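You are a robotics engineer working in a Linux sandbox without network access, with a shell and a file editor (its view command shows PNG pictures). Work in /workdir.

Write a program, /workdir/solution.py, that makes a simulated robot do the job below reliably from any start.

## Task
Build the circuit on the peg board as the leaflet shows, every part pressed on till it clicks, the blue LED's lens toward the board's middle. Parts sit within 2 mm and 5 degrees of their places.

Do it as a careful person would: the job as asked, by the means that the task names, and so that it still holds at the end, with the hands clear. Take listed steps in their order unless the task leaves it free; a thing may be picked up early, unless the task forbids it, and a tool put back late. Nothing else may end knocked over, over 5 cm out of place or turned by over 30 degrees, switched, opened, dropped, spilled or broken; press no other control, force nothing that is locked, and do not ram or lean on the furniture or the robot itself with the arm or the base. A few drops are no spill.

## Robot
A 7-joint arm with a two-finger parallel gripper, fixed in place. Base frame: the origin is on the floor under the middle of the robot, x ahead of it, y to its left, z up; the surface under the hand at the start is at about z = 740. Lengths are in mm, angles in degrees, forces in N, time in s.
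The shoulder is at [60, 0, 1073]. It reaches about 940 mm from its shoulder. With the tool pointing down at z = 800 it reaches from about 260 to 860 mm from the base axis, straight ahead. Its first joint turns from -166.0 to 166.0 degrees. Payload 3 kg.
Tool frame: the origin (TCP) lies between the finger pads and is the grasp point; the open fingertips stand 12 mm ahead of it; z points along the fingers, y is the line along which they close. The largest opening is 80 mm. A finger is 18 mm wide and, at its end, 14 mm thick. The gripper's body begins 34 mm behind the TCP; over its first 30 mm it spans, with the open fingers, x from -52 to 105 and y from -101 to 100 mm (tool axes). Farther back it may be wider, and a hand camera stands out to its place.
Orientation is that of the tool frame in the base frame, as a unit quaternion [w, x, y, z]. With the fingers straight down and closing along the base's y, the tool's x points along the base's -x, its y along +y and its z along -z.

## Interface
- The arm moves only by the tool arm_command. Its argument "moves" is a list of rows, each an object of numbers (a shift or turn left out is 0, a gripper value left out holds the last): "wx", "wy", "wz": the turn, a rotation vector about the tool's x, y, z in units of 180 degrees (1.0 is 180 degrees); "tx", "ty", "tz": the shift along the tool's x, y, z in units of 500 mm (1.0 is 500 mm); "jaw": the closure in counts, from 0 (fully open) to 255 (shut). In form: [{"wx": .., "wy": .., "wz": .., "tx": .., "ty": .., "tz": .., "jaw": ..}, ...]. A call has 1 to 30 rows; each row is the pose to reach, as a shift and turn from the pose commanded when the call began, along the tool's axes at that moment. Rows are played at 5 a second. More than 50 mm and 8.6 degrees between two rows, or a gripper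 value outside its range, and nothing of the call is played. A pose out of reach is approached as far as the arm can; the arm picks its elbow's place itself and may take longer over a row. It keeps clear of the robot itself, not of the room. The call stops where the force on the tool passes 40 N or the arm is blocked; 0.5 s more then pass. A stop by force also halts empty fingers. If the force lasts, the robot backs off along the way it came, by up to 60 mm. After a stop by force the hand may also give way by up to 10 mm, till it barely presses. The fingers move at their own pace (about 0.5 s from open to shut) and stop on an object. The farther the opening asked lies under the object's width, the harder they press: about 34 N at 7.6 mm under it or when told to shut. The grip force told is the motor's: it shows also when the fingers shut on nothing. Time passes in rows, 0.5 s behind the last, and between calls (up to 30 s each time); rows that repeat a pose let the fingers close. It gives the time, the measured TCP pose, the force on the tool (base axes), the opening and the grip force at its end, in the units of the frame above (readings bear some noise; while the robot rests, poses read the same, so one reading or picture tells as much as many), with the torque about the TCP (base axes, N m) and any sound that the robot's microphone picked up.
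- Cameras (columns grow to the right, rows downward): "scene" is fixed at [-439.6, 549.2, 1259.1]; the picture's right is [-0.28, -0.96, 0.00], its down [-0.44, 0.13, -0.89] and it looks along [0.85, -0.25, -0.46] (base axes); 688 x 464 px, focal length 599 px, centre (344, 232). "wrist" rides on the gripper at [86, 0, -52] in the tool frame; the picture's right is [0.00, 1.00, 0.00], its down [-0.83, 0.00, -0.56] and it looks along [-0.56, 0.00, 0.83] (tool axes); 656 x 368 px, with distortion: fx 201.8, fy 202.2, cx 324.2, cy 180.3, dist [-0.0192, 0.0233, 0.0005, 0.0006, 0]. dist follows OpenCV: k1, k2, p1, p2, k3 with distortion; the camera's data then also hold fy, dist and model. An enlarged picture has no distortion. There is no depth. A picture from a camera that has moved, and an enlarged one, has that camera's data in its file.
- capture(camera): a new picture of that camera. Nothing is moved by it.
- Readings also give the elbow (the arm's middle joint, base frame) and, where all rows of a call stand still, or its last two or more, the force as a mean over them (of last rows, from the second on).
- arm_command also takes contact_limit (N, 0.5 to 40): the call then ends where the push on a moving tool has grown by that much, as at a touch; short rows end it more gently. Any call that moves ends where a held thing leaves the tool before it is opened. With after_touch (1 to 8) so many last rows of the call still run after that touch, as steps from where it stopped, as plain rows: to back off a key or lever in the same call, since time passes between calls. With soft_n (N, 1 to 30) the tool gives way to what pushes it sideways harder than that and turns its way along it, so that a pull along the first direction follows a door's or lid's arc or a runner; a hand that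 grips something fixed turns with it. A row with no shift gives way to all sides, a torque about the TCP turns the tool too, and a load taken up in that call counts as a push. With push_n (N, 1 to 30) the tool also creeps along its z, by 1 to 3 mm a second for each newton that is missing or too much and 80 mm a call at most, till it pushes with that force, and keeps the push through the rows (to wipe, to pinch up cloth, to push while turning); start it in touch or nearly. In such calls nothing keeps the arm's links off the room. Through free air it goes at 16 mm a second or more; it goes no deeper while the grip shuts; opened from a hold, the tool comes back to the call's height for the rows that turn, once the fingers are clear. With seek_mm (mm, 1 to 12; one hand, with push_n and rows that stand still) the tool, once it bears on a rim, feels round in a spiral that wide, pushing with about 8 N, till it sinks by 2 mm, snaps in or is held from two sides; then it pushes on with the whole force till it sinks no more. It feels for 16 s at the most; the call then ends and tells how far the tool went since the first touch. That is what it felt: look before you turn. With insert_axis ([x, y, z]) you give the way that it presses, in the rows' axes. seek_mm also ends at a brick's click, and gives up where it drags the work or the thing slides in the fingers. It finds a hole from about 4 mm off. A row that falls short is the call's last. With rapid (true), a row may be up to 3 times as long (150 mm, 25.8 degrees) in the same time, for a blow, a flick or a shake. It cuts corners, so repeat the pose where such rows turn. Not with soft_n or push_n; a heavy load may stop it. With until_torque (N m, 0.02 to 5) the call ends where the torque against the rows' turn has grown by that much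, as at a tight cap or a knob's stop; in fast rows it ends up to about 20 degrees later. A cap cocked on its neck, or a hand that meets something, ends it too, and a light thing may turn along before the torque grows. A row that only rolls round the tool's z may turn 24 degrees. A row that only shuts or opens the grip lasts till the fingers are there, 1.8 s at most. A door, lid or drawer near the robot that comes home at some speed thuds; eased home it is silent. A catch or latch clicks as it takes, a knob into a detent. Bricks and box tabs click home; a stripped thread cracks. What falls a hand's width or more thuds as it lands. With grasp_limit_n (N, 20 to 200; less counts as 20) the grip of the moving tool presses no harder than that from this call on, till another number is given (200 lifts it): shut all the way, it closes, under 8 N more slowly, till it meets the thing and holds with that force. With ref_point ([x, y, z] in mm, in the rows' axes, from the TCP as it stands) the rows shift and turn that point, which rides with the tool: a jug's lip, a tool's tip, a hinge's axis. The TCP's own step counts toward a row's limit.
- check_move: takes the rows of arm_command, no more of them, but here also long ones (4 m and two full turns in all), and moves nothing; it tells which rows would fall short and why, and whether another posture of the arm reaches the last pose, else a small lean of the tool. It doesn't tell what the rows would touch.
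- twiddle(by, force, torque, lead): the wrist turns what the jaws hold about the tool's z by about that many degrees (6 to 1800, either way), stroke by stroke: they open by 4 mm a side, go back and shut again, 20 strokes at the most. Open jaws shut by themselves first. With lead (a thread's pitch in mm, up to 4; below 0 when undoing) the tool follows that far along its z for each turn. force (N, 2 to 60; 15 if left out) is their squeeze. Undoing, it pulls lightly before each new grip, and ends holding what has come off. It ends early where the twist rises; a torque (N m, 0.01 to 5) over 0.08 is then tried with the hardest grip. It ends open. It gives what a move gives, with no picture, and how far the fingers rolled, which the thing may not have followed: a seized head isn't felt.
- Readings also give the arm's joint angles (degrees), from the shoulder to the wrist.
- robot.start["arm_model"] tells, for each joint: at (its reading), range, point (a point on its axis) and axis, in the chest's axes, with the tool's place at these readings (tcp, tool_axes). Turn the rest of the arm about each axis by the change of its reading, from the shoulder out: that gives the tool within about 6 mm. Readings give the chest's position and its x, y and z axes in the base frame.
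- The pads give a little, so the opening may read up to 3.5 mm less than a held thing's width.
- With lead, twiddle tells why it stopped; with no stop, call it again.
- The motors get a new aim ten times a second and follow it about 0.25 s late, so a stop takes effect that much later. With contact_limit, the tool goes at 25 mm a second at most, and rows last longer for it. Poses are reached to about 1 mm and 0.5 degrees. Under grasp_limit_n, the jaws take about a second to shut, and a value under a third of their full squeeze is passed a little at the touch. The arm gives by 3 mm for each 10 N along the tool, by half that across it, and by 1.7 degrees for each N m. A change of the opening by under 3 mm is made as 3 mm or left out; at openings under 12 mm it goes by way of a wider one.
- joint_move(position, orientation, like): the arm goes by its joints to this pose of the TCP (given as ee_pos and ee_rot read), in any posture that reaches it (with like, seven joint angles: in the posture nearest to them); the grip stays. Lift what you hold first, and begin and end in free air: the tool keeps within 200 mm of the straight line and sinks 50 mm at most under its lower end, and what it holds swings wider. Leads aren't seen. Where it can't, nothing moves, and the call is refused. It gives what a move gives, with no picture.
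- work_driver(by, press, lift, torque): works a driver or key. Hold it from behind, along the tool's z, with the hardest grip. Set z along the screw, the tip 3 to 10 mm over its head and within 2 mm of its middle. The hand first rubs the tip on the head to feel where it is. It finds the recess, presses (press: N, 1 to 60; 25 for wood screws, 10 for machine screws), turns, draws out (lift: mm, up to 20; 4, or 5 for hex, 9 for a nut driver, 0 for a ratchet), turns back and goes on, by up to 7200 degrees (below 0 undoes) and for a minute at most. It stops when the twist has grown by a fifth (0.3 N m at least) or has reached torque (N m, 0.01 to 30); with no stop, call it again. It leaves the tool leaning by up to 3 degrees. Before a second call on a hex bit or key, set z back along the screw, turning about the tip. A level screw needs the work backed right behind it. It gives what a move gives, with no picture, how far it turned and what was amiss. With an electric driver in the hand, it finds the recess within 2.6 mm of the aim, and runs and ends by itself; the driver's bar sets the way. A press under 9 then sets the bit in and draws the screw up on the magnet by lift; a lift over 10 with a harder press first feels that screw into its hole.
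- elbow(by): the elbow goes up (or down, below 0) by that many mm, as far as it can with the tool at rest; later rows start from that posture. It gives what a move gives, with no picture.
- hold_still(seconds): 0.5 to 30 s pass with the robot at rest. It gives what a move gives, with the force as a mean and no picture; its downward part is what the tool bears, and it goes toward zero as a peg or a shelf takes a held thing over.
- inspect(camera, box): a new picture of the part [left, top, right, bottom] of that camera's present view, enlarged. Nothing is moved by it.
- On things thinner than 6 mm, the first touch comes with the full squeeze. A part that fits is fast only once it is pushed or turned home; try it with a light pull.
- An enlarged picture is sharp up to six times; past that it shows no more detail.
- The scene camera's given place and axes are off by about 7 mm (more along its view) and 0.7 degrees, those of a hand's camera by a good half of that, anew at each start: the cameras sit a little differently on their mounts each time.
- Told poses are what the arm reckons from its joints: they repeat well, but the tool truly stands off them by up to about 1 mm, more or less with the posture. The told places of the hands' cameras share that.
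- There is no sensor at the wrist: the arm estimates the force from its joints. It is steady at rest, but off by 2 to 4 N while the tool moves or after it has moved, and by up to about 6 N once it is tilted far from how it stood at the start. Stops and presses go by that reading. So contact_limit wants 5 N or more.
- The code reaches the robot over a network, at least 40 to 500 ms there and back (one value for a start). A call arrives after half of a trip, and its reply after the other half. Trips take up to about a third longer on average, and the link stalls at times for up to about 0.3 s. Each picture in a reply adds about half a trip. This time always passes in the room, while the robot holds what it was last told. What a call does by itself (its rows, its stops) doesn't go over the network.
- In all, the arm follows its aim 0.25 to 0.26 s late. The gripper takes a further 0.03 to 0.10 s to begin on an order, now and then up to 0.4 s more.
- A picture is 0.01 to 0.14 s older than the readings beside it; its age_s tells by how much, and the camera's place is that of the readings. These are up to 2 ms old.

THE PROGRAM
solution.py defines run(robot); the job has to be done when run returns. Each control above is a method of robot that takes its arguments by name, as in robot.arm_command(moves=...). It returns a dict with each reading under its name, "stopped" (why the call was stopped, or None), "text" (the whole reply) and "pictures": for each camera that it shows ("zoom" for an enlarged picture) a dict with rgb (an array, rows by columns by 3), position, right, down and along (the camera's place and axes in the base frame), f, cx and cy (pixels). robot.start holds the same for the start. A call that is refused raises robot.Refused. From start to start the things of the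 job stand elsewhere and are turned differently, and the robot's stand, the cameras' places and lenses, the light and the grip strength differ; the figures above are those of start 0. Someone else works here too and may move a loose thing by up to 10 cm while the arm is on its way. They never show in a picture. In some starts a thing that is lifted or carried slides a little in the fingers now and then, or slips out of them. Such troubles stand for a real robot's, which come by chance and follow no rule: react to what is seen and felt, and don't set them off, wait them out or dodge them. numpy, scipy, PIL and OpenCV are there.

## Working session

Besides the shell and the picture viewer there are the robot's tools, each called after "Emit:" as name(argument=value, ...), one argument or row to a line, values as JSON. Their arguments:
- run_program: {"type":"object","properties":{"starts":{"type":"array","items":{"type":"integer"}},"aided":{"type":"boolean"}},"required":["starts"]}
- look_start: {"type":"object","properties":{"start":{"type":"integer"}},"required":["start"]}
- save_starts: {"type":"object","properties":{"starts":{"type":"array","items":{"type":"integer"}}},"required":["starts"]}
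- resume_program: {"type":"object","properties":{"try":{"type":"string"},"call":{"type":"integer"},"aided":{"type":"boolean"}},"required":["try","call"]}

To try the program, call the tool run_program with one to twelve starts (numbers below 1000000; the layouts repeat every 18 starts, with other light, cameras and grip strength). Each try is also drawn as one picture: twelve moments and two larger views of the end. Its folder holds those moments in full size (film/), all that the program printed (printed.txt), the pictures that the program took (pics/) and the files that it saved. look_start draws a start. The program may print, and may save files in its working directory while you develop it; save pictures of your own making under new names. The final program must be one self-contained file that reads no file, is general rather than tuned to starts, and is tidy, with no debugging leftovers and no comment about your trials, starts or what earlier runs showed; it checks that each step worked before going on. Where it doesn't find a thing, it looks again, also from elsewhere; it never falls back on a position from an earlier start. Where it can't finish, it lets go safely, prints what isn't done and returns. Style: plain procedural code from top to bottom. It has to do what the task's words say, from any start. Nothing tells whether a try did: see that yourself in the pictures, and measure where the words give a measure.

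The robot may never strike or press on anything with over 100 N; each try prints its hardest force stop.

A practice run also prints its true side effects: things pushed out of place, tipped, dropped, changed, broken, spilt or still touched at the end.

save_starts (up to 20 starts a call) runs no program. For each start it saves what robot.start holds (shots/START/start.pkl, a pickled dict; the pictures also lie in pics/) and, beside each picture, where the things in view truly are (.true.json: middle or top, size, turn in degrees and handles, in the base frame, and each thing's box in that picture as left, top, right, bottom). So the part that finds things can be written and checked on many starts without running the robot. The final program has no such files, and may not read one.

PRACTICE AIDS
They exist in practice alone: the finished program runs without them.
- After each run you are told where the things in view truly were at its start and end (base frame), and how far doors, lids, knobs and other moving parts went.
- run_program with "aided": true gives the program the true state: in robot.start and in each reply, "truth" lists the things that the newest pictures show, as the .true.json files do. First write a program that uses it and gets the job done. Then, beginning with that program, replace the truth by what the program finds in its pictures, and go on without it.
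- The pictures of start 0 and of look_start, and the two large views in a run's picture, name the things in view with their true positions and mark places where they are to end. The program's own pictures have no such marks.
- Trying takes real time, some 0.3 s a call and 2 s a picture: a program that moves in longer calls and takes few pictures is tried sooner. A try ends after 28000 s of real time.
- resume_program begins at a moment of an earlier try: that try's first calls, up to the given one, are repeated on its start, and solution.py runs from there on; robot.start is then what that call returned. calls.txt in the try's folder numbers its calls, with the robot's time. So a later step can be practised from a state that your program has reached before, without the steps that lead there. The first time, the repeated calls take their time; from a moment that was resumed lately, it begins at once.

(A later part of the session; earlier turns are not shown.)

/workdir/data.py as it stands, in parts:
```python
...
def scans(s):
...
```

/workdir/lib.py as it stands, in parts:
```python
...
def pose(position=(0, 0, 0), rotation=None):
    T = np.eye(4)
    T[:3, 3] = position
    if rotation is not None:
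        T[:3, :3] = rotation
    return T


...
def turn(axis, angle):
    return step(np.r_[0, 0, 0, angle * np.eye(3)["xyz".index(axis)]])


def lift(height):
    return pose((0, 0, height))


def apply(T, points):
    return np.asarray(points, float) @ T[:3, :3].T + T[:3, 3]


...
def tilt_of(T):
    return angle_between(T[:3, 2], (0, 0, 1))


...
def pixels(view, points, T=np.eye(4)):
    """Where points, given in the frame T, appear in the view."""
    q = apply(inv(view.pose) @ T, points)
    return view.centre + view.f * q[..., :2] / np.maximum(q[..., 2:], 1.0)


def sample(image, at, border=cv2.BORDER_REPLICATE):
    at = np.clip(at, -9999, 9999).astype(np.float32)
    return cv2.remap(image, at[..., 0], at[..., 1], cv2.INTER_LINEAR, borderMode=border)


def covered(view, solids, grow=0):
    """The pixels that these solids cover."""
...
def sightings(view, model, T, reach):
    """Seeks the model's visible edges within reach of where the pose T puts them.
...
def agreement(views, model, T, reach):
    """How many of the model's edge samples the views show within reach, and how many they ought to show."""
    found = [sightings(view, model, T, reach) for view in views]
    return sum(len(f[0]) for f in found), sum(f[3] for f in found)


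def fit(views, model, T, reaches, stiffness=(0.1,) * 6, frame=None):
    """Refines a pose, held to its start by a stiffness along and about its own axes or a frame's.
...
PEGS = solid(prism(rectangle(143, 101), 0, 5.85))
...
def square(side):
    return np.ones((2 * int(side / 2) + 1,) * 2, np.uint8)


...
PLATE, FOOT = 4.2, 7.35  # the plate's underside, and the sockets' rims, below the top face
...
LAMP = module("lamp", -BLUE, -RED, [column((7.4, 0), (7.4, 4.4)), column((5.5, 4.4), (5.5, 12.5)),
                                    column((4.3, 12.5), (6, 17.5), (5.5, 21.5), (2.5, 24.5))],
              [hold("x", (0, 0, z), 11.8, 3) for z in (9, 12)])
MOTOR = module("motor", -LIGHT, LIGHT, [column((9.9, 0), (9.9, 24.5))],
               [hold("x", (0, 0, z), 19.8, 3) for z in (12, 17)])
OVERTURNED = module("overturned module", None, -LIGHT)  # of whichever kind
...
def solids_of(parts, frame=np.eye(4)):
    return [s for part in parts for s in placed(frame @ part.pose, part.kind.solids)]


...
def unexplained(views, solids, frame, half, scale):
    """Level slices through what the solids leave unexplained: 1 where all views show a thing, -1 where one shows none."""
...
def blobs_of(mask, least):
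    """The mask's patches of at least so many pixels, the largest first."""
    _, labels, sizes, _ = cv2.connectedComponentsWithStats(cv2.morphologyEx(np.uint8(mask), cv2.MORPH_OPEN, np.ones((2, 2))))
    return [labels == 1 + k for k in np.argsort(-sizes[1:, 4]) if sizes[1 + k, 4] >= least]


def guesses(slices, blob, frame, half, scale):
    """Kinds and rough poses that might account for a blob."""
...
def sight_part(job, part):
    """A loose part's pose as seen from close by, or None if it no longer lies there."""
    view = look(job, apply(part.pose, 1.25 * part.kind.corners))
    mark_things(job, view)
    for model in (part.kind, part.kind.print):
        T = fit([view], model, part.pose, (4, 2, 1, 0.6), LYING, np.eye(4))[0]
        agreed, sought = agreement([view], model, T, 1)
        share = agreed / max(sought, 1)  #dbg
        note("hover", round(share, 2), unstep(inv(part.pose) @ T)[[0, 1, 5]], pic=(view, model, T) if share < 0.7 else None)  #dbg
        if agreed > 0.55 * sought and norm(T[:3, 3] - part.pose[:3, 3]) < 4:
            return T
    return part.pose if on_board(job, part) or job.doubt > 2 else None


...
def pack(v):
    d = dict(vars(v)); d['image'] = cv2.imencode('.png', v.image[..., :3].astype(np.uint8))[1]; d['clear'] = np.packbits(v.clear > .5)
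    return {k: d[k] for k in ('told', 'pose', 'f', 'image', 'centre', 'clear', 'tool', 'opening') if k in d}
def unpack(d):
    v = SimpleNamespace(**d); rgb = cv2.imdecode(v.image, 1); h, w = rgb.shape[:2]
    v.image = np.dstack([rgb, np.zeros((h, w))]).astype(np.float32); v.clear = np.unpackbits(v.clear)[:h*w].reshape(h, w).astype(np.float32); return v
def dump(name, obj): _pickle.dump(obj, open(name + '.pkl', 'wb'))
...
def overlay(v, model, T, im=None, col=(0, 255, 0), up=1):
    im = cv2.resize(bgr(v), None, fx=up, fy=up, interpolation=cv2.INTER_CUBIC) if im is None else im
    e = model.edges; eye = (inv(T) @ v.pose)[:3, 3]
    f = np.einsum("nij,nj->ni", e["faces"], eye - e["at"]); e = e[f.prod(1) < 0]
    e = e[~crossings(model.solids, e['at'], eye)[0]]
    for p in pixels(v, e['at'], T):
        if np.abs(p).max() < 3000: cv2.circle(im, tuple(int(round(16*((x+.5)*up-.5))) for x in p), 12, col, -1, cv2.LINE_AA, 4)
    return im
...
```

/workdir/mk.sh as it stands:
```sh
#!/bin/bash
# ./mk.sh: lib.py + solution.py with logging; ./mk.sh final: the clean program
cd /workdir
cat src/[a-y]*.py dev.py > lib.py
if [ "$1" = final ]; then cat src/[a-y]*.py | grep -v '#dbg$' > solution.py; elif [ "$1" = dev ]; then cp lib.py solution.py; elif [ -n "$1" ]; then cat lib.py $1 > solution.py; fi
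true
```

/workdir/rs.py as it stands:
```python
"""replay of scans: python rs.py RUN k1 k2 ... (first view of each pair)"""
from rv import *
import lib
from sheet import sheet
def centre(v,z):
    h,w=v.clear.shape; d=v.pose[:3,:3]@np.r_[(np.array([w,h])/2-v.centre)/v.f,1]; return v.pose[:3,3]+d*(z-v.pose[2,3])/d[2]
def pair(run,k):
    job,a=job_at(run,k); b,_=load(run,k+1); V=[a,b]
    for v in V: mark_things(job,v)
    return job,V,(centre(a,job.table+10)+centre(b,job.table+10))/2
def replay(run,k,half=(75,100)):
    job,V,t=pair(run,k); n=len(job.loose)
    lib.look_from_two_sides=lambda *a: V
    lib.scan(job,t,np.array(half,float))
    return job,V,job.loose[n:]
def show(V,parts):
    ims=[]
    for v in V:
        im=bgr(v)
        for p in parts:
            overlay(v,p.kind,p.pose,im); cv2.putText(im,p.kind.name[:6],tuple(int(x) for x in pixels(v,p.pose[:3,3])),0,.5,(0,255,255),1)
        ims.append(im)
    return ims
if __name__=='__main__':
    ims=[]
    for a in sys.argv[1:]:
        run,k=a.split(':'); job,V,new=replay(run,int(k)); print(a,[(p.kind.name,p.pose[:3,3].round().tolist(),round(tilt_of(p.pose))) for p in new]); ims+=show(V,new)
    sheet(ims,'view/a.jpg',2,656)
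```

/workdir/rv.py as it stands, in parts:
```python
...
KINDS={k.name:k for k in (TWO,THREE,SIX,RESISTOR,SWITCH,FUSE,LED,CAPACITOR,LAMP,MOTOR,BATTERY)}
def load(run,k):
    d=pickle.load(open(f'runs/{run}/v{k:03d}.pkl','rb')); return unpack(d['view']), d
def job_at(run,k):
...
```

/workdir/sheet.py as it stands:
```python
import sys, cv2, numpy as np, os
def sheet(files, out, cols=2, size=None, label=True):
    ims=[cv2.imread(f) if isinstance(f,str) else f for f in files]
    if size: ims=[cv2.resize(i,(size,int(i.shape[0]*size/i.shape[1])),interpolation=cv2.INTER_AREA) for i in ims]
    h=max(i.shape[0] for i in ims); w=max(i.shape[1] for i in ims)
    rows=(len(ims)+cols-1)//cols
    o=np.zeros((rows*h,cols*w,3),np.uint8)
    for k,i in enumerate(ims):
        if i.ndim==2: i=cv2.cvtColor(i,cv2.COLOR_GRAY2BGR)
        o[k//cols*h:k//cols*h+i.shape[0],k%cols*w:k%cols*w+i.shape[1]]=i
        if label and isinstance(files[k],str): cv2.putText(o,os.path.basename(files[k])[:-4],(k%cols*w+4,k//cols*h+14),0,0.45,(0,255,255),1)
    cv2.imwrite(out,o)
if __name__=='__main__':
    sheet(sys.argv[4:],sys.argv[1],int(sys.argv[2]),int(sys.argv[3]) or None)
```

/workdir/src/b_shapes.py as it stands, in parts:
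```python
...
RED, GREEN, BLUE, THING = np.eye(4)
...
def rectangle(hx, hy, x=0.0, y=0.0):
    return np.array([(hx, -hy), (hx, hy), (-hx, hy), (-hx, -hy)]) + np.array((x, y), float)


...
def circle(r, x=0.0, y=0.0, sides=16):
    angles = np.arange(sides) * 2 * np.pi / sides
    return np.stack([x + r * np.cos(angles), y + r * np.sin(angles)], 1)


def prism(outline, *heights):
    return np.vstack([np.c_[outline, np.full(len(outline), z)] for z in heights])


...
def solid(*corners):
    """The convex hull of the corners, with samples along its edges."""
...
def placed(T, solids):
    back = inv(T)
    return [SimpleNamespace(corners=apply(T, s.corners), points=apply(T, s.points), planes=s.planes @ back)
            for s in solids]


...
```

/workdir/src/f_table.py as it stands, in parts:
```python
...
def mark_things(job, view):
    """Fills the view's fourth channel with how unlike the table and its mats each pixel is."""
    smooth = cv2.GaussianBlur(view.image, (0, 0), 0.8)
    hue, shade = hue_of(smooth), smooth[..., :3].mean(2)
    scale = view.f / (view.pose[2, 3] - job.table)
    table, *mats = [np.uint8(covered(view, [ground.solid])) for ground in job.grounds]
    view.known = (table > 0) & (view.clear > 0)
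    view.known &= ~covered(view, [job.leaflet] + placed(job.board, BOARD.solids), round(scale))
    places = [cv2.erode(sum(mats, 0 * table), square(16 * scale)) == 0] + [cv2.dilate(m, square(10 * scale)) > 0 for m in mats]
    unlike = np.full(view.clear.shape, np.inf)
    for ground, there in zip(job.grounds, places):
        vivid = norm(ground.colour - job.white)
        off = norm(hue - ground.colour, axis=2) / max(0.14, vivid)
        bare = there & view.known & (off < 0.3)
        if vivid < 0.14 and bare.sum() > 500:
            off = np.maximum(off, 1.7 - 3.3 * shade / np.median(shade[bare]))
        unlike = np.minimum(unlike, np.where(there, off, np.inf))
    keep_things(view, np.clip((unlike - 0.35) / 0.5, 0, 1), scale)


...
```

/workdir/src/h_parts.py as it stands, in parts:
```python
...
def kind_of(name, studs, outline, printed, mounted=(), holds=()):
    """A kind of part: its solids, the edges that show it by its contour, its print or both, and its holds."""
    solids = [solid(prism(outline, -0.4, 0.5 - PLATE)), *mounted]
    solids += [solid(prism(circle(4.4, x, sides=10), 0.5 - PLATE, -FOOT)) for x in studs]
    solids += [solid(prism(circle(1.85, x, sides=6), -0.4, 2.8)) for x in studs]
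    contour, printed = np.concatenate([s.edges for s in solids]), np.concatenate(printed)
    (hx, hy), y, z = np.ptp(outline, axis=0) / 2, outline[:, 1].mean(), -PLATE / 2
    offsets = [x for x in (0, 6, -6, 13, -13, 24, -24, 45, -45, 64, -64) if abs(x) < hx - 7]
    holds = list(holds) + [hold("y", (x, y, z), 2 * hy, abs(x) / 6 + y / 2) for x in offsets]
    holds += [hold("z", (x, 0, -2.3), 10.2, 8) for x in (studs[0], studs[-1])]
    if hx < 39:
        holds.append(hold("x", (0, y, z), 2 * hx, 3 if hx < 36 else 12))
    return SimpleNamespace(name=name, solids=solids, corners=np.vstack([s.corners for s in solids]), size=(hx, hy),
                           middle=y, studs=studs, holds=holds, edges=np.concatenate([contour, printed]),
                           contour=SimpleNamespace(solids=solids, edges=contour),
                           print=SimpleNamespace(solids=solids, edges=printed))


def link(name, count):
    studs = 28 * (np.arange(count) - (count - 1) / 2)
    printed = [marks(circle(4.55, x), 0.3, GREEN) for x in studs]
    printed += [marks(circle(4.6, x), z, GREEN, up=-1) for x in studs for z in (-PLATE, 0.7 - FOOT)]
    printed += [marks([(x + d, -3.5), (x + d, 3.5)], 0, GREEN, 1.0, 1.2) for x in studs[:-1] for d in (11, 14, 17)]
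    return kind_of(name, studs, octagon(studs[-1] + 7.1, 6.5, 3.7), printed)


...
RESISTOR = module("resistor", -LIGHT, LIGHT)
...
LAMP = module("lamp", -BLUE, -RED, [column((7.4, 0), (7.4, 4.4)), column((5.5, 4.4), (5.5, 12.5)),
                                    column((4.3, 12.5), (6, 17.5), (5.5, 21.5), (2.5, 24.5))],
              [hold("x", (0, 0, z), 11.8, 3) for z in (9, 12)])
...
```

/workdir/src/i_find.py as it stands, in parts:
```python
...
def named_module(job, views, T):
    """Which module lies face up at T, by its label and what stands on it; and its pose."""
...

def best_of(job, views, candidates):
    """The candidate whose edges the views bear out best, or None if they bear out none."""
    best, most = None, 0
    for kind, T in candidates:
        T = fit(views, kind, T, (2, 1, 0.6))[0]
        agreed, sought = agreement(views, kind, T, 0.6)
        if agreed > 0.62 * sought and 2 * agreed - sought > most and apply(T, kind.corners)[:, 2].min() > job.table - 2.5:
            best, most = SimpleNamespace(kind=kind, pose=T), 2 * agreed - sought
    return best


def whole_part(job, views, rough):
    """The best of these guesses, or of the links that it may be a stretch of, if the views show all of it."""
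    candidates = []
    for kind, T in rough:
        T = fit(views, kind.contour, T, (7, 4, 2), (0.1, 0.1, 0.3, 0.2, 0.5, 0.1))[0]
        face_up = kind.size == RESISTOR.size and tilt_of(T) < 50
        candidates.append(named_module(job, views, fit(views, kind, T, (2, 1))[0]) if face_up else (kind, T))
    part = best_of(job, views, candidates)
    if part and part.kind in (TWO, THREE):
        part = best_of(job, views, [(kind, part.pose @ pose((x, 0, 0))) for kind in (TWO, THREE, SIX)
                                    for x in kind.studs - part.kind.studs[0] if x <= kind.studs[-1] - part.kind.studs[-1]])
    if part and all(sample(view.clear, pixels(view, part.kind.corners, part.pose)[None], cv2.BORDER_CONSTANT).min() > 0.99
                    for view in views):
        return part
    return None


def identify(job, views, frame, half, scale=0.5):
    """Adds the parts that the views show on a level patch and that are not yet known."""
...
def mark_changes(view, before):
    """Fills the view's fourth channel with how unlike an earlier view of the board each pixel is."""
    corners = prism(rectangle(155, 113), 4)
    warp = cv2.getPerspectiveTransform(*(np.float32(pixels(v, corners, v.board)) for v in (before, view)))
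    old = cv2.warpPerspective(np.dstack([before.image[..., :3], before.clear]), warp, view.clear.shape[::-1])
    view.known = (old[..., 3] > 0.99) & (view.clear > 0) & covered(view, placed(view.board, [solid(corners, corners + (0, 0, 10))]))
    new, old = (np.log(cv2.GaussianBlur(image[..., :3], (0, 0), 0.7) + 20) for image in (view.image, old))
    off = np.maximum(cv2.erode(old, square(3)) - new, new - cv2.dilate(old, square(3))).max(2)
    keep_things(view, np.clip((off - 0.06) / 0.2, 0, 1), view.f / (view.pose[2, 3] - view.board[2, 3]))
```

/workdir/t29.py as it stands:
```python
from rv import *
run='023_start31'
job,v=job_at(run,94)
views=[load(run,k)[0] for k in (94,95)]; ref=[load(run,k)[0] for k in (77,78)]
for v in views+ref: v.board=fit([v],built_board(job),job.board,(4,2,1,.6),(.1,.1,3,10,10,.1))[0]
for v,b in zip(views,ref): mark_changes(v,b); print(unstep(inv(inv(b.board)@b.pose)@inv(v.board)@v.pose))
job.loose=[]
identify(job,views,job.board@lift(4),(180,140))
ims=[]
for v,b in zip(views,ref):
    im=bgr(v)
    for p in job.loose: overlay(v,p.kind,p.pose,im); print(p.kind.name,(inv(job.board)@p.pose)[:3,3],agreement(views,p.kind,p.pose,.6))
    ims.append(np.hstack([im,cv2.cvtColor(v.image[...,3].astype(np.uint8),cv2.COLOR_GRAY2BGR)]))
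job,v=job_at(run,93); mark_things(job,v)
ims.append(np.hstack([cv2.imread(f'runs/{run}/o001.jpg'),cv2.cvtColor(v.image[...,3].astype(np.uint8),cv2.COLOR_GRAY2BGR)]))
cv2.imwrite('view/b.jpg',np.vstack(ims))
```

View /workdir/view/a.jpg

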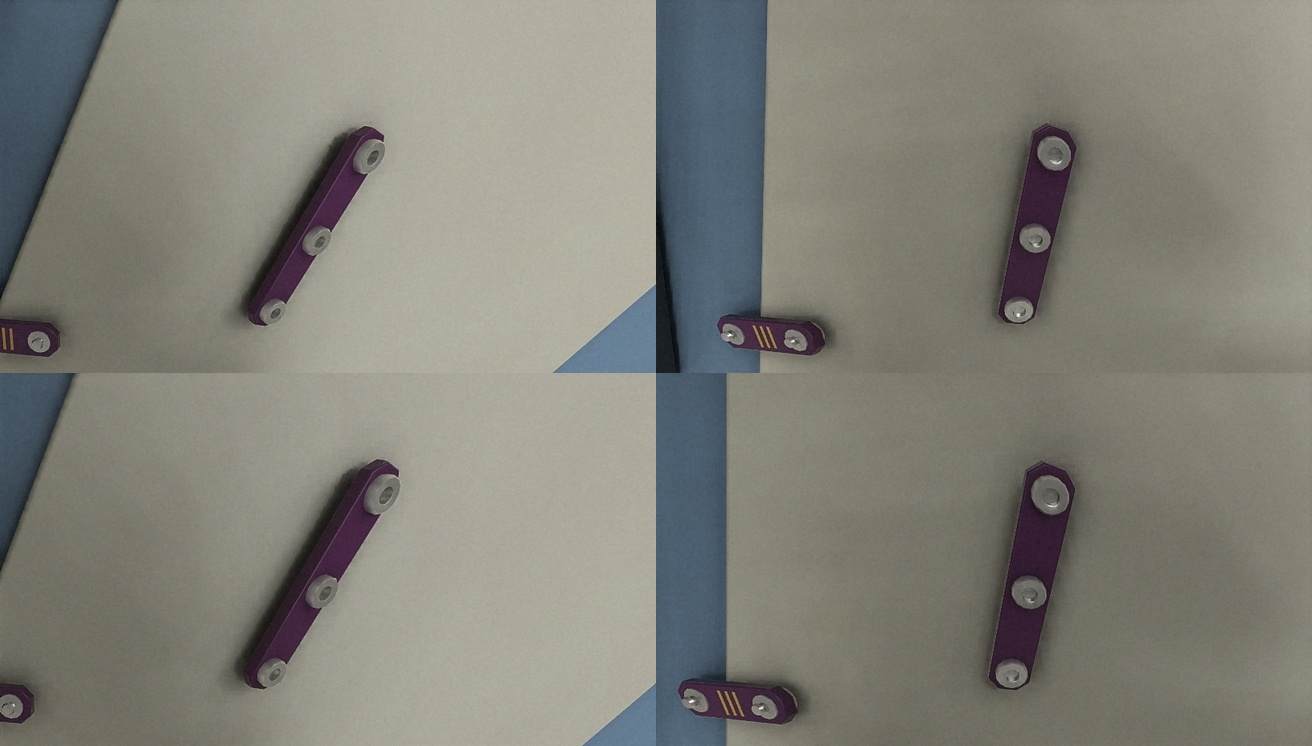

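```bash
cd /workdir && cat > t30.py <<'E'
from rs import *
run,k=sys.argv[1].split(':')
job,V,t=pair(run,int(k))
frame=pose((*t[:2],job.table)); half=np.full(2,85.)
sl=unexplained(V,solids_of(job.loose),frame,half,.5)
blob=blobs_of(sl[:3].max(0)>0,37)[int(sys.argv[2]) if len(sys.argv)>2 else 0]
G=guesses(sl,cv2.dilate(np.uint8(blob),square(3))>0,frame,half,.5)
R=[]
for kind,T0 in G:
    T=fit(V,kind.contour,T0,(7,4,2),(0.1,0.1,0.3,0.2,0.5,0.1))[0]
    for name,re in (('a',(2,1,.6)),('b',(4,2,1,.6))):
        T2=fit(V,kind,T,re)[0]; a,s=agreement(V,kind,T2,.6)
        R.append((2*a-s,a,s,name,kind,T2,round(tilt_of(T0)),round(tilt_of(T)),agreement(V,kind.print,T2,.6)))
R.sort(key=lambda r:-r[0])
for r in R[:8]: print(r[:4],r[4].name,r[5][:3,3].round(1),r[6:],round(tilt_of(r[5])),(apply(r[5],r[4].corners)[:,2].min()-job.table).round(1))
ims=[overlay(v,R[0][4],R[0][5]) for v in V]+[cv2.cvtColor(v.image[...,3].astype(np.uint8),cv2.COLOR_GRAY2BGR) for v in V]
sheet(ims,'view/a.jpg',2,656)
E
python t30.py 023_start31:91
```

```text
(92, 175, 258, 'b') three-stud link [263.2 552.  748.7] (158, 176, (99, 143)) 168 5.3
(89, 174, 259, 'b') three-stud link [263.2 552.  748.7] (158, 170, (98, 144)) 168 5.3
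(19, 140, 261, 'a') three-stud link [263.  552.4 747.6] (158, 170, (55, 149)) 172 4.2
(12, 138, 264, 'a') three-stud link [263.1 552.2 748.1] (158, 176, (63, 149)) 176 4.9
(0, 76, 152, 'b') overturned module [267.8 552.6 742.6] (90, 105, (3, 9)) 106 -9.2
(-16, 132, 280, 'b') three-stud link [262.7 552.5 752.6] (50, 11, (55, 168)) 10 4.4
(-18, 73, 164, 'b') overturned module [265.2 556.  744.7] (90, 75, (2, 24)) 74 -9.6
(-20, 130, 280, 'b') three-stud link [262.5 552.6 752.8] (0, 6, (53, 168)) 13 4.4
```

View /workdir/view/a.jpg

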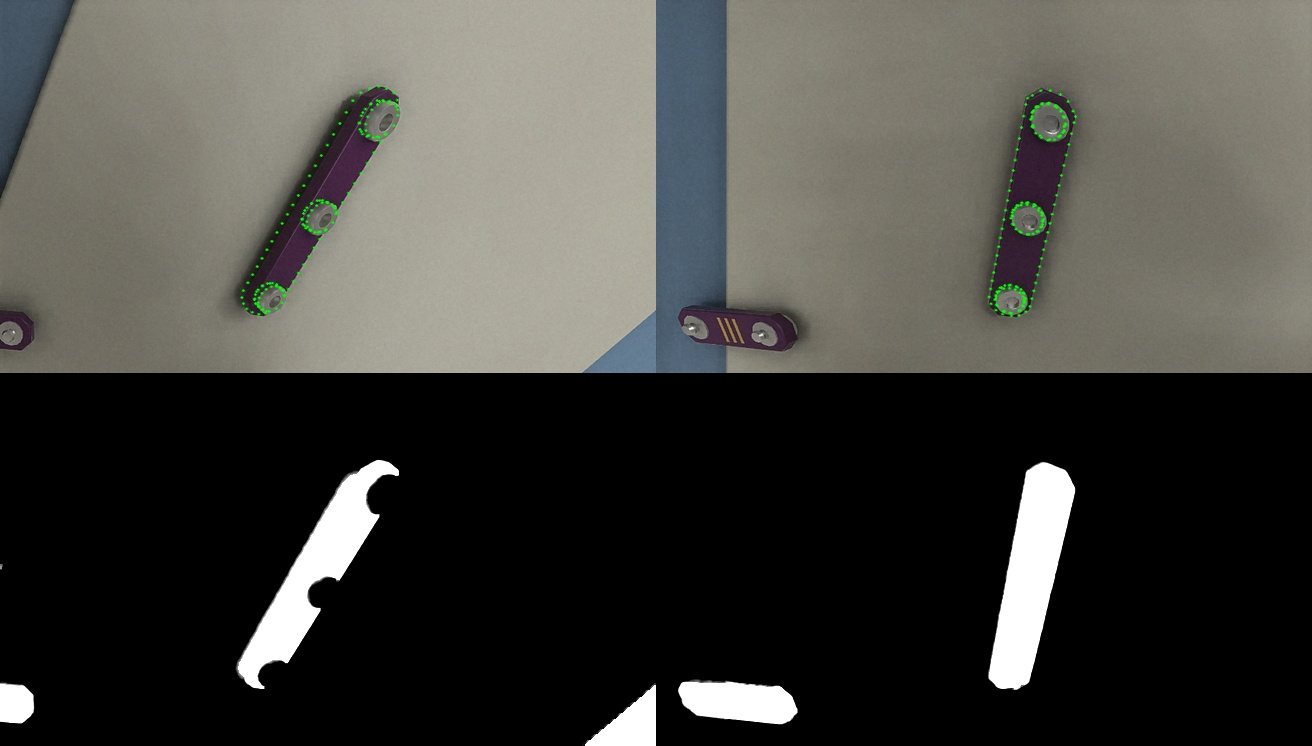

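```bash
cd /workdir && python - <<'E'
p='src/i_find.py'; s=open(p).read()
s=s.replace('''    corners = prism(rectangle(155, 113), 4)
    warp''','''    corners = prism(rectangle(160, 118), 8)
    warp''').replace('''covered(view, placed(view.board, [solid(corners, corners + (0, 0, 10))]))''','''covered(view, placed(view.board, [PEGS]))''')
s=s.replace("T = fit(views, kind, T, (2, 1, 0.6))[0]\n        agreed","T = fit(views, kind, T, (3, 2, 1, 0.6))[0]\n        agreed")
open(p,'w').write(s)
p='src/f_table.py'; s=open(p).read()
s=s.replace('''            off = np.maximum(off, 1.7 - 3.3 * shade / np.median(shade[bare]))
''','''            black = np.float32((off < 1.3) * (1.7 - 3.3 * shade / np.median(shade[bare])))
            off = np.maximum(off, cv2.morphologyEx(black, cv2.MORPH_OPEN, square(5 * scale)))  # but no strip of shadow
''')
open(p,'w').write(s)
E
./mk.sh; python t29.py; python t30.py 023_start31:91 | head -3
cat > reg.py <<'E'
"""regression of recorded scans: python reg.py RUN..."""
from rv import *
import ast
KINDS['overturned module']=OVERTURNED
for run in sys.argv[1:]:
    same=0
    for l in open(f'runs/{run}/scans.txt'):
        k,n,frame,half,found=ast.literal_eval(l)
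        if n<2 or half==[180.0,140.0]: continue
        job,a=job_at(run,k); V=[a,load(run,k+1)[0]]
        for v in V: mark_things(job,v)
        m=len(job.loose); identify(job,V,np.array(frame),np.array(half))
        new=[(p.kind.name,round(tilt_of(p.pose))) for p in job.loose[m:]]
        A,B=sorted(found),sorted(new)
        if len(A)==len(B) and all(x[0]==y[0] and abs(x[1]-y[1])<4 for x,y in zip(A,B)): same+=1
        else: print(run,k,'was',[x for x in A if x not in B],'now',[x for x in B if x not in A],flush=True)
    print(run,'same',same,flush=True)
E
export OMP_NUM_THREADS=1 OPENBLAS_NUM_THREADS=1; (time python reg.py 023_start30 023_start31 023_start32 023_start34 020_start19 > r1.txt 2>&1) & python reg.py 021_start21 021_start25 021_start29 022_start28 020_start26 > r2.txt 2>&1; wait; cat r1.txt r2.txt
```

```text
[ 0.06 -0.75 -0.21 -0.09 -0.2  -0.  ]
[ 0.1   0.51  0.36 -0.08 -0.2  -0.02]
(151, 201, 251, 'b') three-stud link [263.3 551.9 749.5] (158, 162, (105, 137)) 161 6.0
(149, 200, 251, 'a') three-stud link [263.3 551.9 749.5] (158, 162, (104, 137)) 161 6.0
(139, 198, 257, 'b') three-stud link [263.2 551.9 749.2] (158, 173, (101, 142)) 164 5.6
023_start30 same 18
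023_start31 80 was [('three-stud link', 173)] now [('three-stud link', 160)]
023_start31 91 was [('three-stud link', 175)] now [('three-stud link', 161)]
023_start31 same 14
023_start32 15 was [('overturned module', 92)] now [('lamp', 92)]
023_start32 85 was [('motor', 93)] now [('motor', 89)]
023_start32 same 21
023_start34 15 was [('lamp', 111)] now [('overturned module', 111)]
023_start34 same 13
020_start19 same 18
021_start21 13 was [('lamp', 106), ('resistor', 11)] now [('overturned module', 106), ('resistor', 0)]
021_start21 same 21
021_start25 13 was [('lamp', 116), ('motor', 104)] now [('overturned module', 103), ('overturned module', 116)]
021_start25 147 was [('lamp', 105)] now [('overturned module', 105)]
021_start25 same 15
021_start29 13 was [('lamp', 106)] now [('overturned module', 106)]
021_start29 27 was [('battery', 1)] now []
021_start29 same 17
022_start28 same 13
020_start26 same 16
real	2m38.822s
user	2m36.704s
sys	0m0.347s
```

```bash
cd /workdir && cat > t31.py <<'E'
from rv import *
from sheet import sheet
import ast
KINDS['overturned module']=OVERTURNED
ims=[]
for arg in sys.argv[1:]:
    run,k=arg.split(':'); k=int(k)
    rec=[r for r in map(ast.literal_eval,open(f'runs/{run}/scans.txt')) if r[0]==k][0]
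    job,a=job_at(run,k); V=[a,load(run,k+1)[0]]
    for v in V: mark_things(job,v)
    m=len(job.loose); identify(job,V,np.array(rec[2]),np.array(rec[3]))
    for p in job.loose[m:]:
        if tilt_of(p.pose)<60: continue
        R=[]
        for kind in (OVERTURNED,LAMP,MOTOR):
            T=fit(V,kind,p.pose,(3,2,1,.6))[0]; a,s=agreement(V,kind,T,.6); R.append((kind,T,a,s))
        print(arg,p.kind.name,[(r[0].name[:4],r[2],r[3],2*r[2]-r[3],round(tilt_of(r[1]))) for r in R])
        kind,T=max(R[1:],key=lambda r:2*r[2]-r[3])[:2]
        for v in V:
            c=pixels(v,T[:3,3]); x,y=int(np.clip(c[0]-100,0,456)),int(np.clip(c[1]-75,0,218))
            im=overlay(v,kind,T,up=2)[2*y:2*y+300,2*x:2*x+400]
            mk=cv2.resize(cv2.cvtColor(v.image[...,3].astype(np.uint8),cv2.COLOR_GRAY2BGR),None,fx=2,fy=2)[2*y:2*y+300,2*x:2*x+400]
            ims+=[im,mk]
sheet(ims,'view/a.jpg',4,330)
E
python t31.py 023_start32:15 023_start34:15 021_start21:13 021_start25:13 021_start25:147 021_start29:13
```

```text
023_start32:15 lamp [('over', 123, 184, 62, 92), ('lamp', 314, 429, 199, 89), ('moto', 329, 425, 233, 89)]
023_start34:15 overturned module [('over', 120, 128, 112, 111), ('lamp', 127, 146, 108, 111), ('moto', 117, 153, 81, 111)]
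021_start21:13 overturned module [('over', 95, 127, 63, 106), ('lamp', 100, 152, 48, 106), ('moto', 95, 161, 29, 106)]
021_start25:13 overturned module [('over', 118, 128, 108, 116), ('lamp', 128, 148, 108, 116), ('moto', 114, 154, 74, 116)]
021_start25:13 overturned module [('over', 101, 141, 61, 103), ('lamp', 102, 190, 14, 103), ('moto', 117, 186, 48, 104)]
021_start25:147 overturned module [('over', 112, 132, 92, 105), ('lamp', 126, 163, 89, 105), ('moto', 108, 167, 49, 105)]
021_start29:13 overturned module [('over', 112, 131, 93, 106), ('lamp', 123, 161, 85, 106), ('moto', 111, 165, 57, 106)]
```

View /workdir/view/a.jpg

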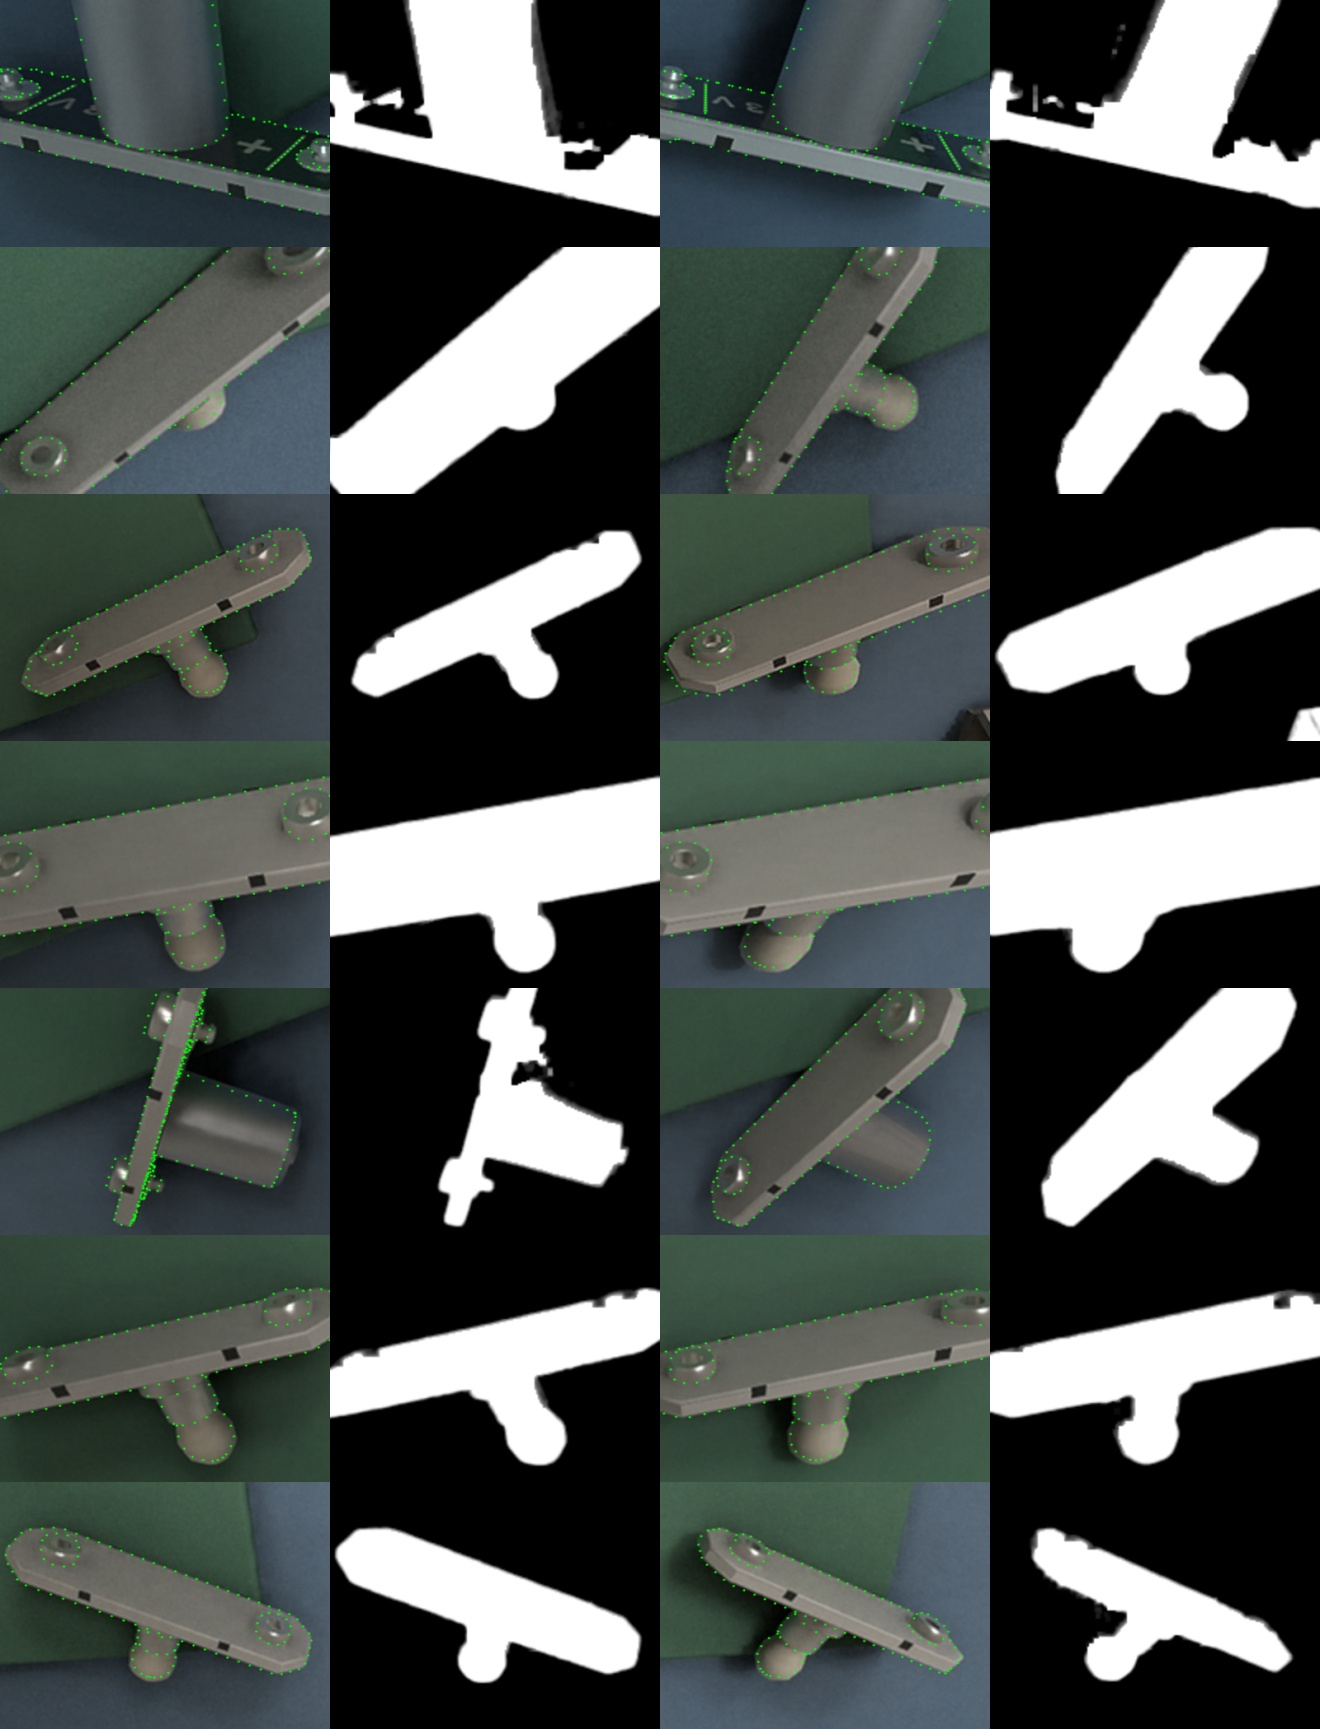

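```bash
cd /workdir && cat > t32.py <<'E'
from rv import *
KINDS['overturned module']=OVERTURNED
from collections import defaultdict
for name,cases in (('lamp',[('021_start21',126),('021_start25',146),('021_start29',140),('020_start19',131),('021_start21',147)]),('motor',[('021_start25',170),('021_start29',158),('020_start19',140)])):
  for run,k in cases:
    prev=pickle.load(open(f'runs/{run}/v{k-1:03d}.pkl','rb'))['state']['loose']
    P=[p for n,p in prev if n==name][0]; kind=KINDS[name]
    job,v=job_at(run,k); mark_things(job,v)
    T=fit([v],kind,P,(4,2,1,.6),(.1,.1,3,.1,.1,.1),np.eye(4))[0]
    pts,pl,sc,n=sightings(v,kind.contour,T,2.0)
    r=-(pl*apply(inv(v.pose)@T,pts)).sum(1)
    out=[]
    for lo,hi in ((-9,-4.3),(-4.3,0),(0.5,4.5),(4.5,12),(12,16),(16,19.5),(19.5,23),(23,26)):
        m=(pts[:,2]>=lo)&(pts[:,2]<hi)&((np.abs(pts[:,0])<12)|(hi<=0)); out.append(f'{np.median(r[m]):5.2f}({m.sum():2d})' if m.any() else '    -    ')
    print(name,run[4:],k,round(tilt_of(T)),*out)
E
python t32.py; python t30.py 021_start29:27 | head -5
```

```text
lamp start21 126 103     -      0.02(61)     -         -         -      0.47( 1)  0.35( 7)     -    
lamp start25 146 114     -      0.00(62)     -         -         -         -      0.04( 4)     -    
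lamp start29 140 102     -      0.00(39)     -         -         -         -      0.55( 6)     -    
lamp start19 131 105 -0.53(14)  0.01(41)     -      0.10( 1)  0.04( 4)  0.04( 2)  0.47( 4)  0.61( 6)
lamp start21 147 106 -0.59(14)  0.00(50)  0.06( 3) -0.08( 5) -0.03( 4)  0.12( 2)  0.63( 4)  0.83( 6)
motor start25 170 94 -0.84(10)  0.01(41) -0.69( 2) -0.11( 5) -0.00( 1) -0.02( 1)  0.06( 2)  0.06( 7)
motor start29 158 92     -      0.01(58)     -     -1.05( 2) -1.79( 2) -1.87( 2) -1.69( 4)  0.08(12)
motor start19 140 103     -     -0.20(38)     -         -         -      0.38( 2) -0.33( 2)  1.89( 1)
(62, 180, 298, 'b') battery [138.4 794.  753.4] (0, 4, (65, 96)) 2 5.0
(55, 177, 299, 'a') battery [138.6 793.9 753.7] (0, 4, (57, 97)) 3 5.1
(-46, 125, 296, 'b') battery [180.6 799.5 756.3] (0, 7, (18, 96)) 6 5.3
(-50, 123, 296, 'a') battery [180.6 799.4 756.3] (0, 7, (17, 96)) 6 5.2
(-65, 49, 163, 'a') two-stud link [157.8 762.3 751. ] (158, 153, (22, 80)) 151 7.2
```

View /workdir/view/a.jpg

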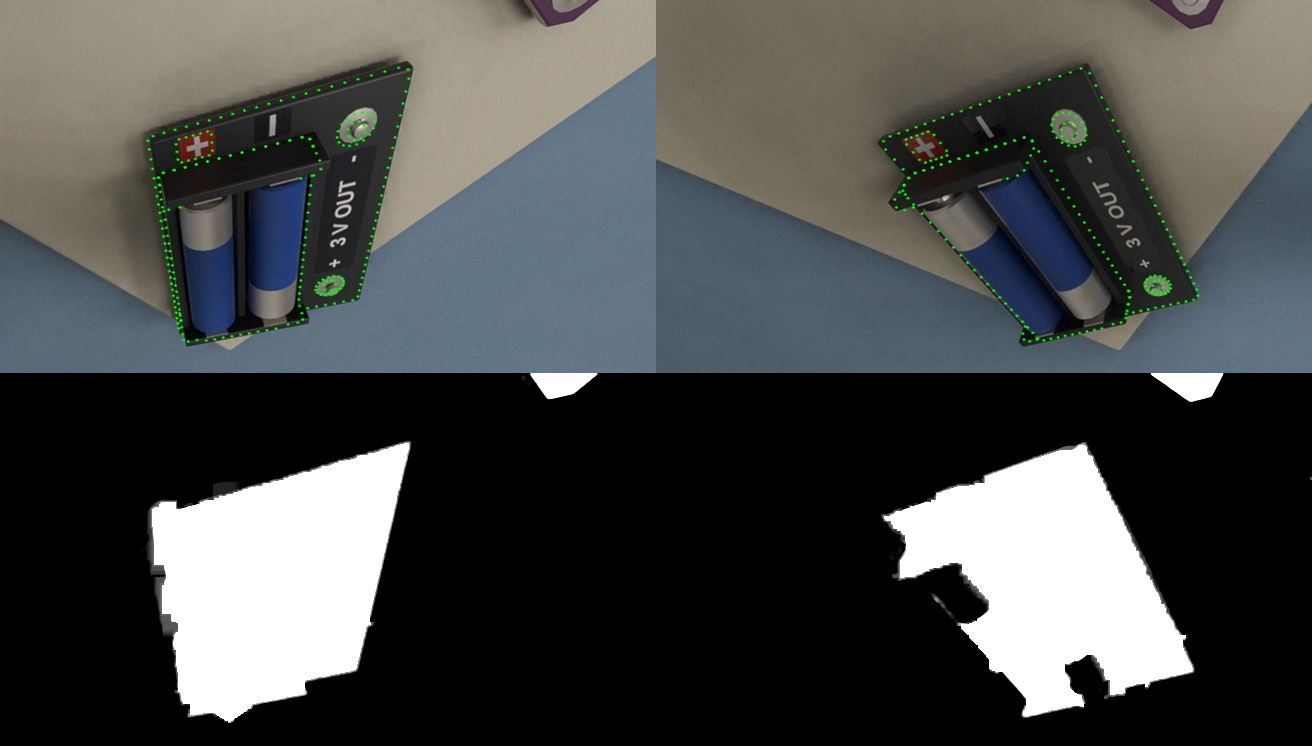

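```bash
cd /workdir && python - <<'E'
p='src/i_find.py'; s=open(p).read()
s=s.replace('''def best_of(job''','''def named_on_edge(views, T):
    """Which module stands on its edge at T, by what juts out from its face."""
    def filled(*xs):
        points = [[(x, 0, z) for x in xs for z in (15, 17, 19, 21)]]
        return all(sample(view.image, pixels(view, points, T))[..., 3].mean() > 180 for view in views)

    return (MOTOR if filled(-8.3, 8.3) else LAMP if filled(-2, 2) else OVERTURNED), T


def best_of(job''')
s=s.replace('''        face_up = kind.size == RESISTOR.size and tilt_of(T) < 50
        candidates.append(named_module(job, views, fit(views, kind, T, (2, 1))[0]) if face_up else (kind, T))
''','''        if kind.size != RESISTOR.size or tilt_of(T) > 135:
            candidates.append((kind, T))
        elif tilt_of(T) > 50:
            candidates.append(named_on_edge(views, T))
        else:
            candidates.append(named_module(job, views, fit(views, kind, T, (2, 1))[0]))
''')
s=s.replace("agreed > 0.62 * sought","agreed > 0.55 * sought")
open(p,'w').write(s)
p='src/h_parts.py'; s=open(p).read()
s=s.replace("circle(4.4, x, sides=10)","circle(4.85, x, sides=10)").replace("circle(4.6, x), z, GREEN","circle(4.8, x), z, GREEN").replace("(5.5, 21.5), (2.5, 24.5)","(5.1, 21.3), (2.3, 23.8)")
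open(p,'w').write(s)
E
./mk.sh; export OMP_NUM_THREADS=1 OPENBLAS_NUM_THREADS=1; python reg.py 023_start30 023_start31 023_start32 023_start34 020_start19 > r1.txt 2>&1 & python reg.py 021_start21 021_start25 021_start29 022_start28 020_start26 > r2.txt 2>&1; wait; cat r1.txt r2.txt
```

```text
023_start30 17 was [('motor', 102)] now [('lamp', 102)]
023_start30 149 was [('motor', 91)] now [('lamp', 91)]
023_start30 same 16
023_start31 15 was [] now [('lamp', 106)]
023_start31 17 was [('motor', 101)] now [('lamp', 102)]
023_start31 33 was [] now [('lamp', 105)]
023_start31 80 was [('three-stud link', 173)] now [('three-stud link', 161)]
023_start31 91 was [('three-stud link', 175)] now [('three-stud link', 161)]
023_start31 same 11
023_start32 15 was [('overturned module', 92)] now [('lamp', 90)]
023_start32 85 was [('motor', 93)] now [('motor', 89)]
023_start32 same 21
023_start34 15 was [('lamp', 111)] now [('overturned module', 111)]
023_start34 same 13
020_start19 15 was [('motor', 103)] now [('lamp', 103)]
020_start19 same 17
021_start21 13 was [('resistor', 11)] now [('resistor', 0)]
021_start21 same 21
021_start25 13 was [('motor', 104)] now [('overturned module', 76)]
021_start25 150 was [('motor', 90)] now [('lamp', 90)]
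021_start25 same 15
021_start29 31 was [('overturned module', 93)] now [('lamp', 93)]
021_start29 85 was [('motor', 93)] now [('lamp', 93)]
021_start29 164 was [('motor', 91)] now [('lamp', 91)]
021_start29 same 16
022_start28 15 was [('motor', 90)] now [('lamp', 90)]
022_start28 same 12
020_start26 15 was [('motor', 92)] now [('lamp', 91)]
020_start26 same 15
```

```bash
cd /workdir && cat > t33.py <<'E'
from rv import *
import ast
KINDS['overturned module']=OVERTURNED
out=[]
for run in sys.argv[1:]:
    for l in open(f'runs/{run}/scans.txt'):
        k,n,frame,half,found=ast.literal_eval(l)
        if n<2 or half==[180.0,140.0] or not any(t>60 and 'link' not in nm for nm,t in found): continue
        job,a=job_at(run,k); V=[a,load(run,k+1)[0]]
        for v in V: mark_things(job,v)
        after=pickle.load(open(f'runs/{run}/v{k+2:03d}.pkl','rb'))['state']['loose']
        for nm,T in after:
            if tilt_of(T)>60 and 'link' not in nm and not any(np.allclose(T,p.pose) for p in job.loose):
                out.append((run,k,nm,T,[(pack(v),v.image[...,3].astype(np.uint8)) for v in V]))
pickle.dump(out,open('view/edge.pkl','wb'))
E
python t33.py 023_start30 023_start31 023_start32 023_start34 020_start19 021_start21 021_start25 021_start29 022_start28 020_start26
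cat > t34.py <<'E'
from rv import *
for run,k,nm,T,P in sorted(pickle.load(open('view/edge.pkl','rb')),key=lambda r:r[2]):
    V=[]
    for d,m in P: v=unpack(d); v.image[...,3]=m; V.append(v)
    def f(xs,zs,ys=(0,)): return [int(sample(v.image,pixels(v,[[(x,y,z) for x in xs for z in zs for y in ys]],T))[...,3].mean()) for v in V]
    print(run[4:],k,nm[:5],round(tilt_of(T)),*[f((-x,x),(15,17,19,21)) for x in (2,7.5,8.3)],f((-7,7),(21,22,23)),f((-8,8),(7,9,11,13)))
E
python t34.py
```

```text
Traceback (most recent call last):
  File "/workdir/t33.py", line 11, in <module>
    after=pickle.load(open(f'runs/{run}/v{k+2:03d}.pkl','rb'))['state']['loose']
                      ~~~~^^^^^^^^^^^^^^^^^^^^^^^^^^^^^^^^^^^
FileNotFoundError: [Errno 2] No such file or directory: 'runs/021_start21/v211.pkl'
Traceback (most recent call last):
  File "/workdir/t34.py", line 2, in <module>
    for run,k,nm,T,P in sorted(pickle.load(open('view/edge.pkl','rb')),key=lambda r:r[2]):
                                           ~~~~^^^^^^^^^^^^^^^^^^^^^^
FileNotFoundError: [Errno 2] No such file or directory: 'view/edge.pkl'
```

```bash
cd /workdir && sed -i "s/        job,a=job_at(run,k); V=/        if not glob.glob(f'runs\/{run}\/v{k+2:03d}.pkl'): continue\n        job,a=job_at(run,k); V=/" t33.py && python t33.py 023_start30 023_start31 023_start32 023_start34 020_start19 021_start21 021_start25 021_start29 022_start28 020_start26 && python t34.py
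```

```text
start30 15 lamp 102 [255, 255] [0, 3] [0, 0] [0, 0] [5, 14]
start31 87 lamp 100 [255, 255] [4, 2] [1, 0] [0, 15] [73, 0]
start32 13 lamp 111 [255, 255] [235, 0] [179, 0] [213, 6] [64, 94]
start32 141 lamp 102 [255, 255] [0, 0] [0, 0] [0, 0] [0, 64]
start34 15 lamp 111 [255, 255] [255, 23] [255, 0] [246, 119] [255, 80]
start34 133 lamp 102 [255, 255] [4, 0] [0, 0] [16, 0] [0, 79]
start19 13 lamp 107 [255, 255] [8, 46] [0, 0] [121, 106] [204, 4]
start21 13 lamp 106 [255, 255] [94, 17] [46, 0] [127, 123] [44, 203]
start21 127 lamp 101 [255, 255] [0, 57] [0, 0] [0, 27] [0, 63]
start25 13 lamp 116 [255, 255] [1, 150] [0, 47] [56, 131] [128, 254]
start25 147 lamp 105 [255, 255] [24, 21] [0, 0] [111, 102] [31, 74]
start29 13 lamp 106 [255, 255] [0, 110] [0, 45] [37, 129] [126, 56]
start28 17 lamp 101 [255, 255] [0, 7] [0, 0] [0, 30] [62, 36]
start30 17 motor 102 [255, 255] [145, 96] [127, 20] [162, 170] [171, 194]
start30 149 motor 91 [255, 255] [189, 211] [137, 144] [237, 255] [161, 170]
start31 17 motor 101 [255, 255] [255, 164] [227, 147] [255, 223] [255, 172]
start32 85 motor 93 [255, 255] [255, 227] [255, 195] [221, 255] [255, 139]
start19 15 motor 103 [255, 255] [255, 255] [255, 179] [252, 255] [255, 240]
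start25 13 motor 104 [255, 255] [255, 140] [255, 127] [255, 159] [255, 193]
start25 150 motor 90 [255, 255] [204, 251] [146, 161] [254, 255] [173, 202]
start29 85 motor 93 [255, 255] [184, 172] [142, 127] [249, 255] [165, 199]
start28 15 motor 90 [255, 195] [255, 243] [191, 171] [255, 95] [213, 255]
start26 15 motor 92 [255, 255] [224, 255] [158, 242] [253, 188] [179, 255]
start32 15 overt 92 [255, 255] [255, 137] [241, 127] [246, 223] [255, 132]
start29 31 overt 93 [255, 255] [154, 172] [130, 72] [156, 252] [149, 134]
```

```bash
cd /workdir && python - <<'E'
p='src/i_find.py'; s=open(p).read()
a=s.index('def named_on_edge'); b=s.index('def best_of')
s=s[:a]+'''def named_on_edge(views, T):
    """Which module stands on its edge at T, by what juts out from either face; and its pose."""
    for (kind, x), P in product(((MOTOR, 7.4), (LAMP, 1)), (T, T @ lift(-PLATE) @ turn("x", 180))):
        points = [[(side * x, 0, z) for side in (1, -1) for z in (15, 17, 19, 21)]]
        if all(sample(view.image, pixels(view, points, P))[..., 3].mean() > 70 for view in views):
            return kind, P
    return OVERTURNED, T


'''+s[b:]
open(p,'w').write(s)
E
./mk.sh; export OMP_NUM_THREADS=1 OPENBLAS_NUM_THREADS=1; python reg.py 023_start30 023_start31 023_start32 023_start34 020_start19 > r1.txt 2>&1 & python reg.py 021_start21 021_start25 021_start29 022_start28 020_start26 > r2.txt 2>&1; wait; cat r1.txt r2.txt
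```

```text
023_start30 same 18
023_start31 15 was [] now [('lamp', 106)]
023_start31 33 was [] now [('lamp', 105)]
023_start31 80 was [('three-stud link', 173)] now [('three-stud link', 161)]
023_start31 91 was [('three-stud link', 175)] now [('three-stud link', 161)]
023_start31 same 12
023_start32 15 was [('overturned module', 92)] now [('motor', 89)]
023_start32 85 was [('motor', 93)] now [('motor', 89)]
023_start32 same 21
023_start34 same 14
020_start19 same 18
021_start21 13 was [('resistor', 11)] now [('resistor', 0)]
021_start21 same 21
021_start25 same 17
021_start29 31 was [('overturned module', 93)] now []
021_start29 same 18
022_start28 same 13
020_start26 same 16
```

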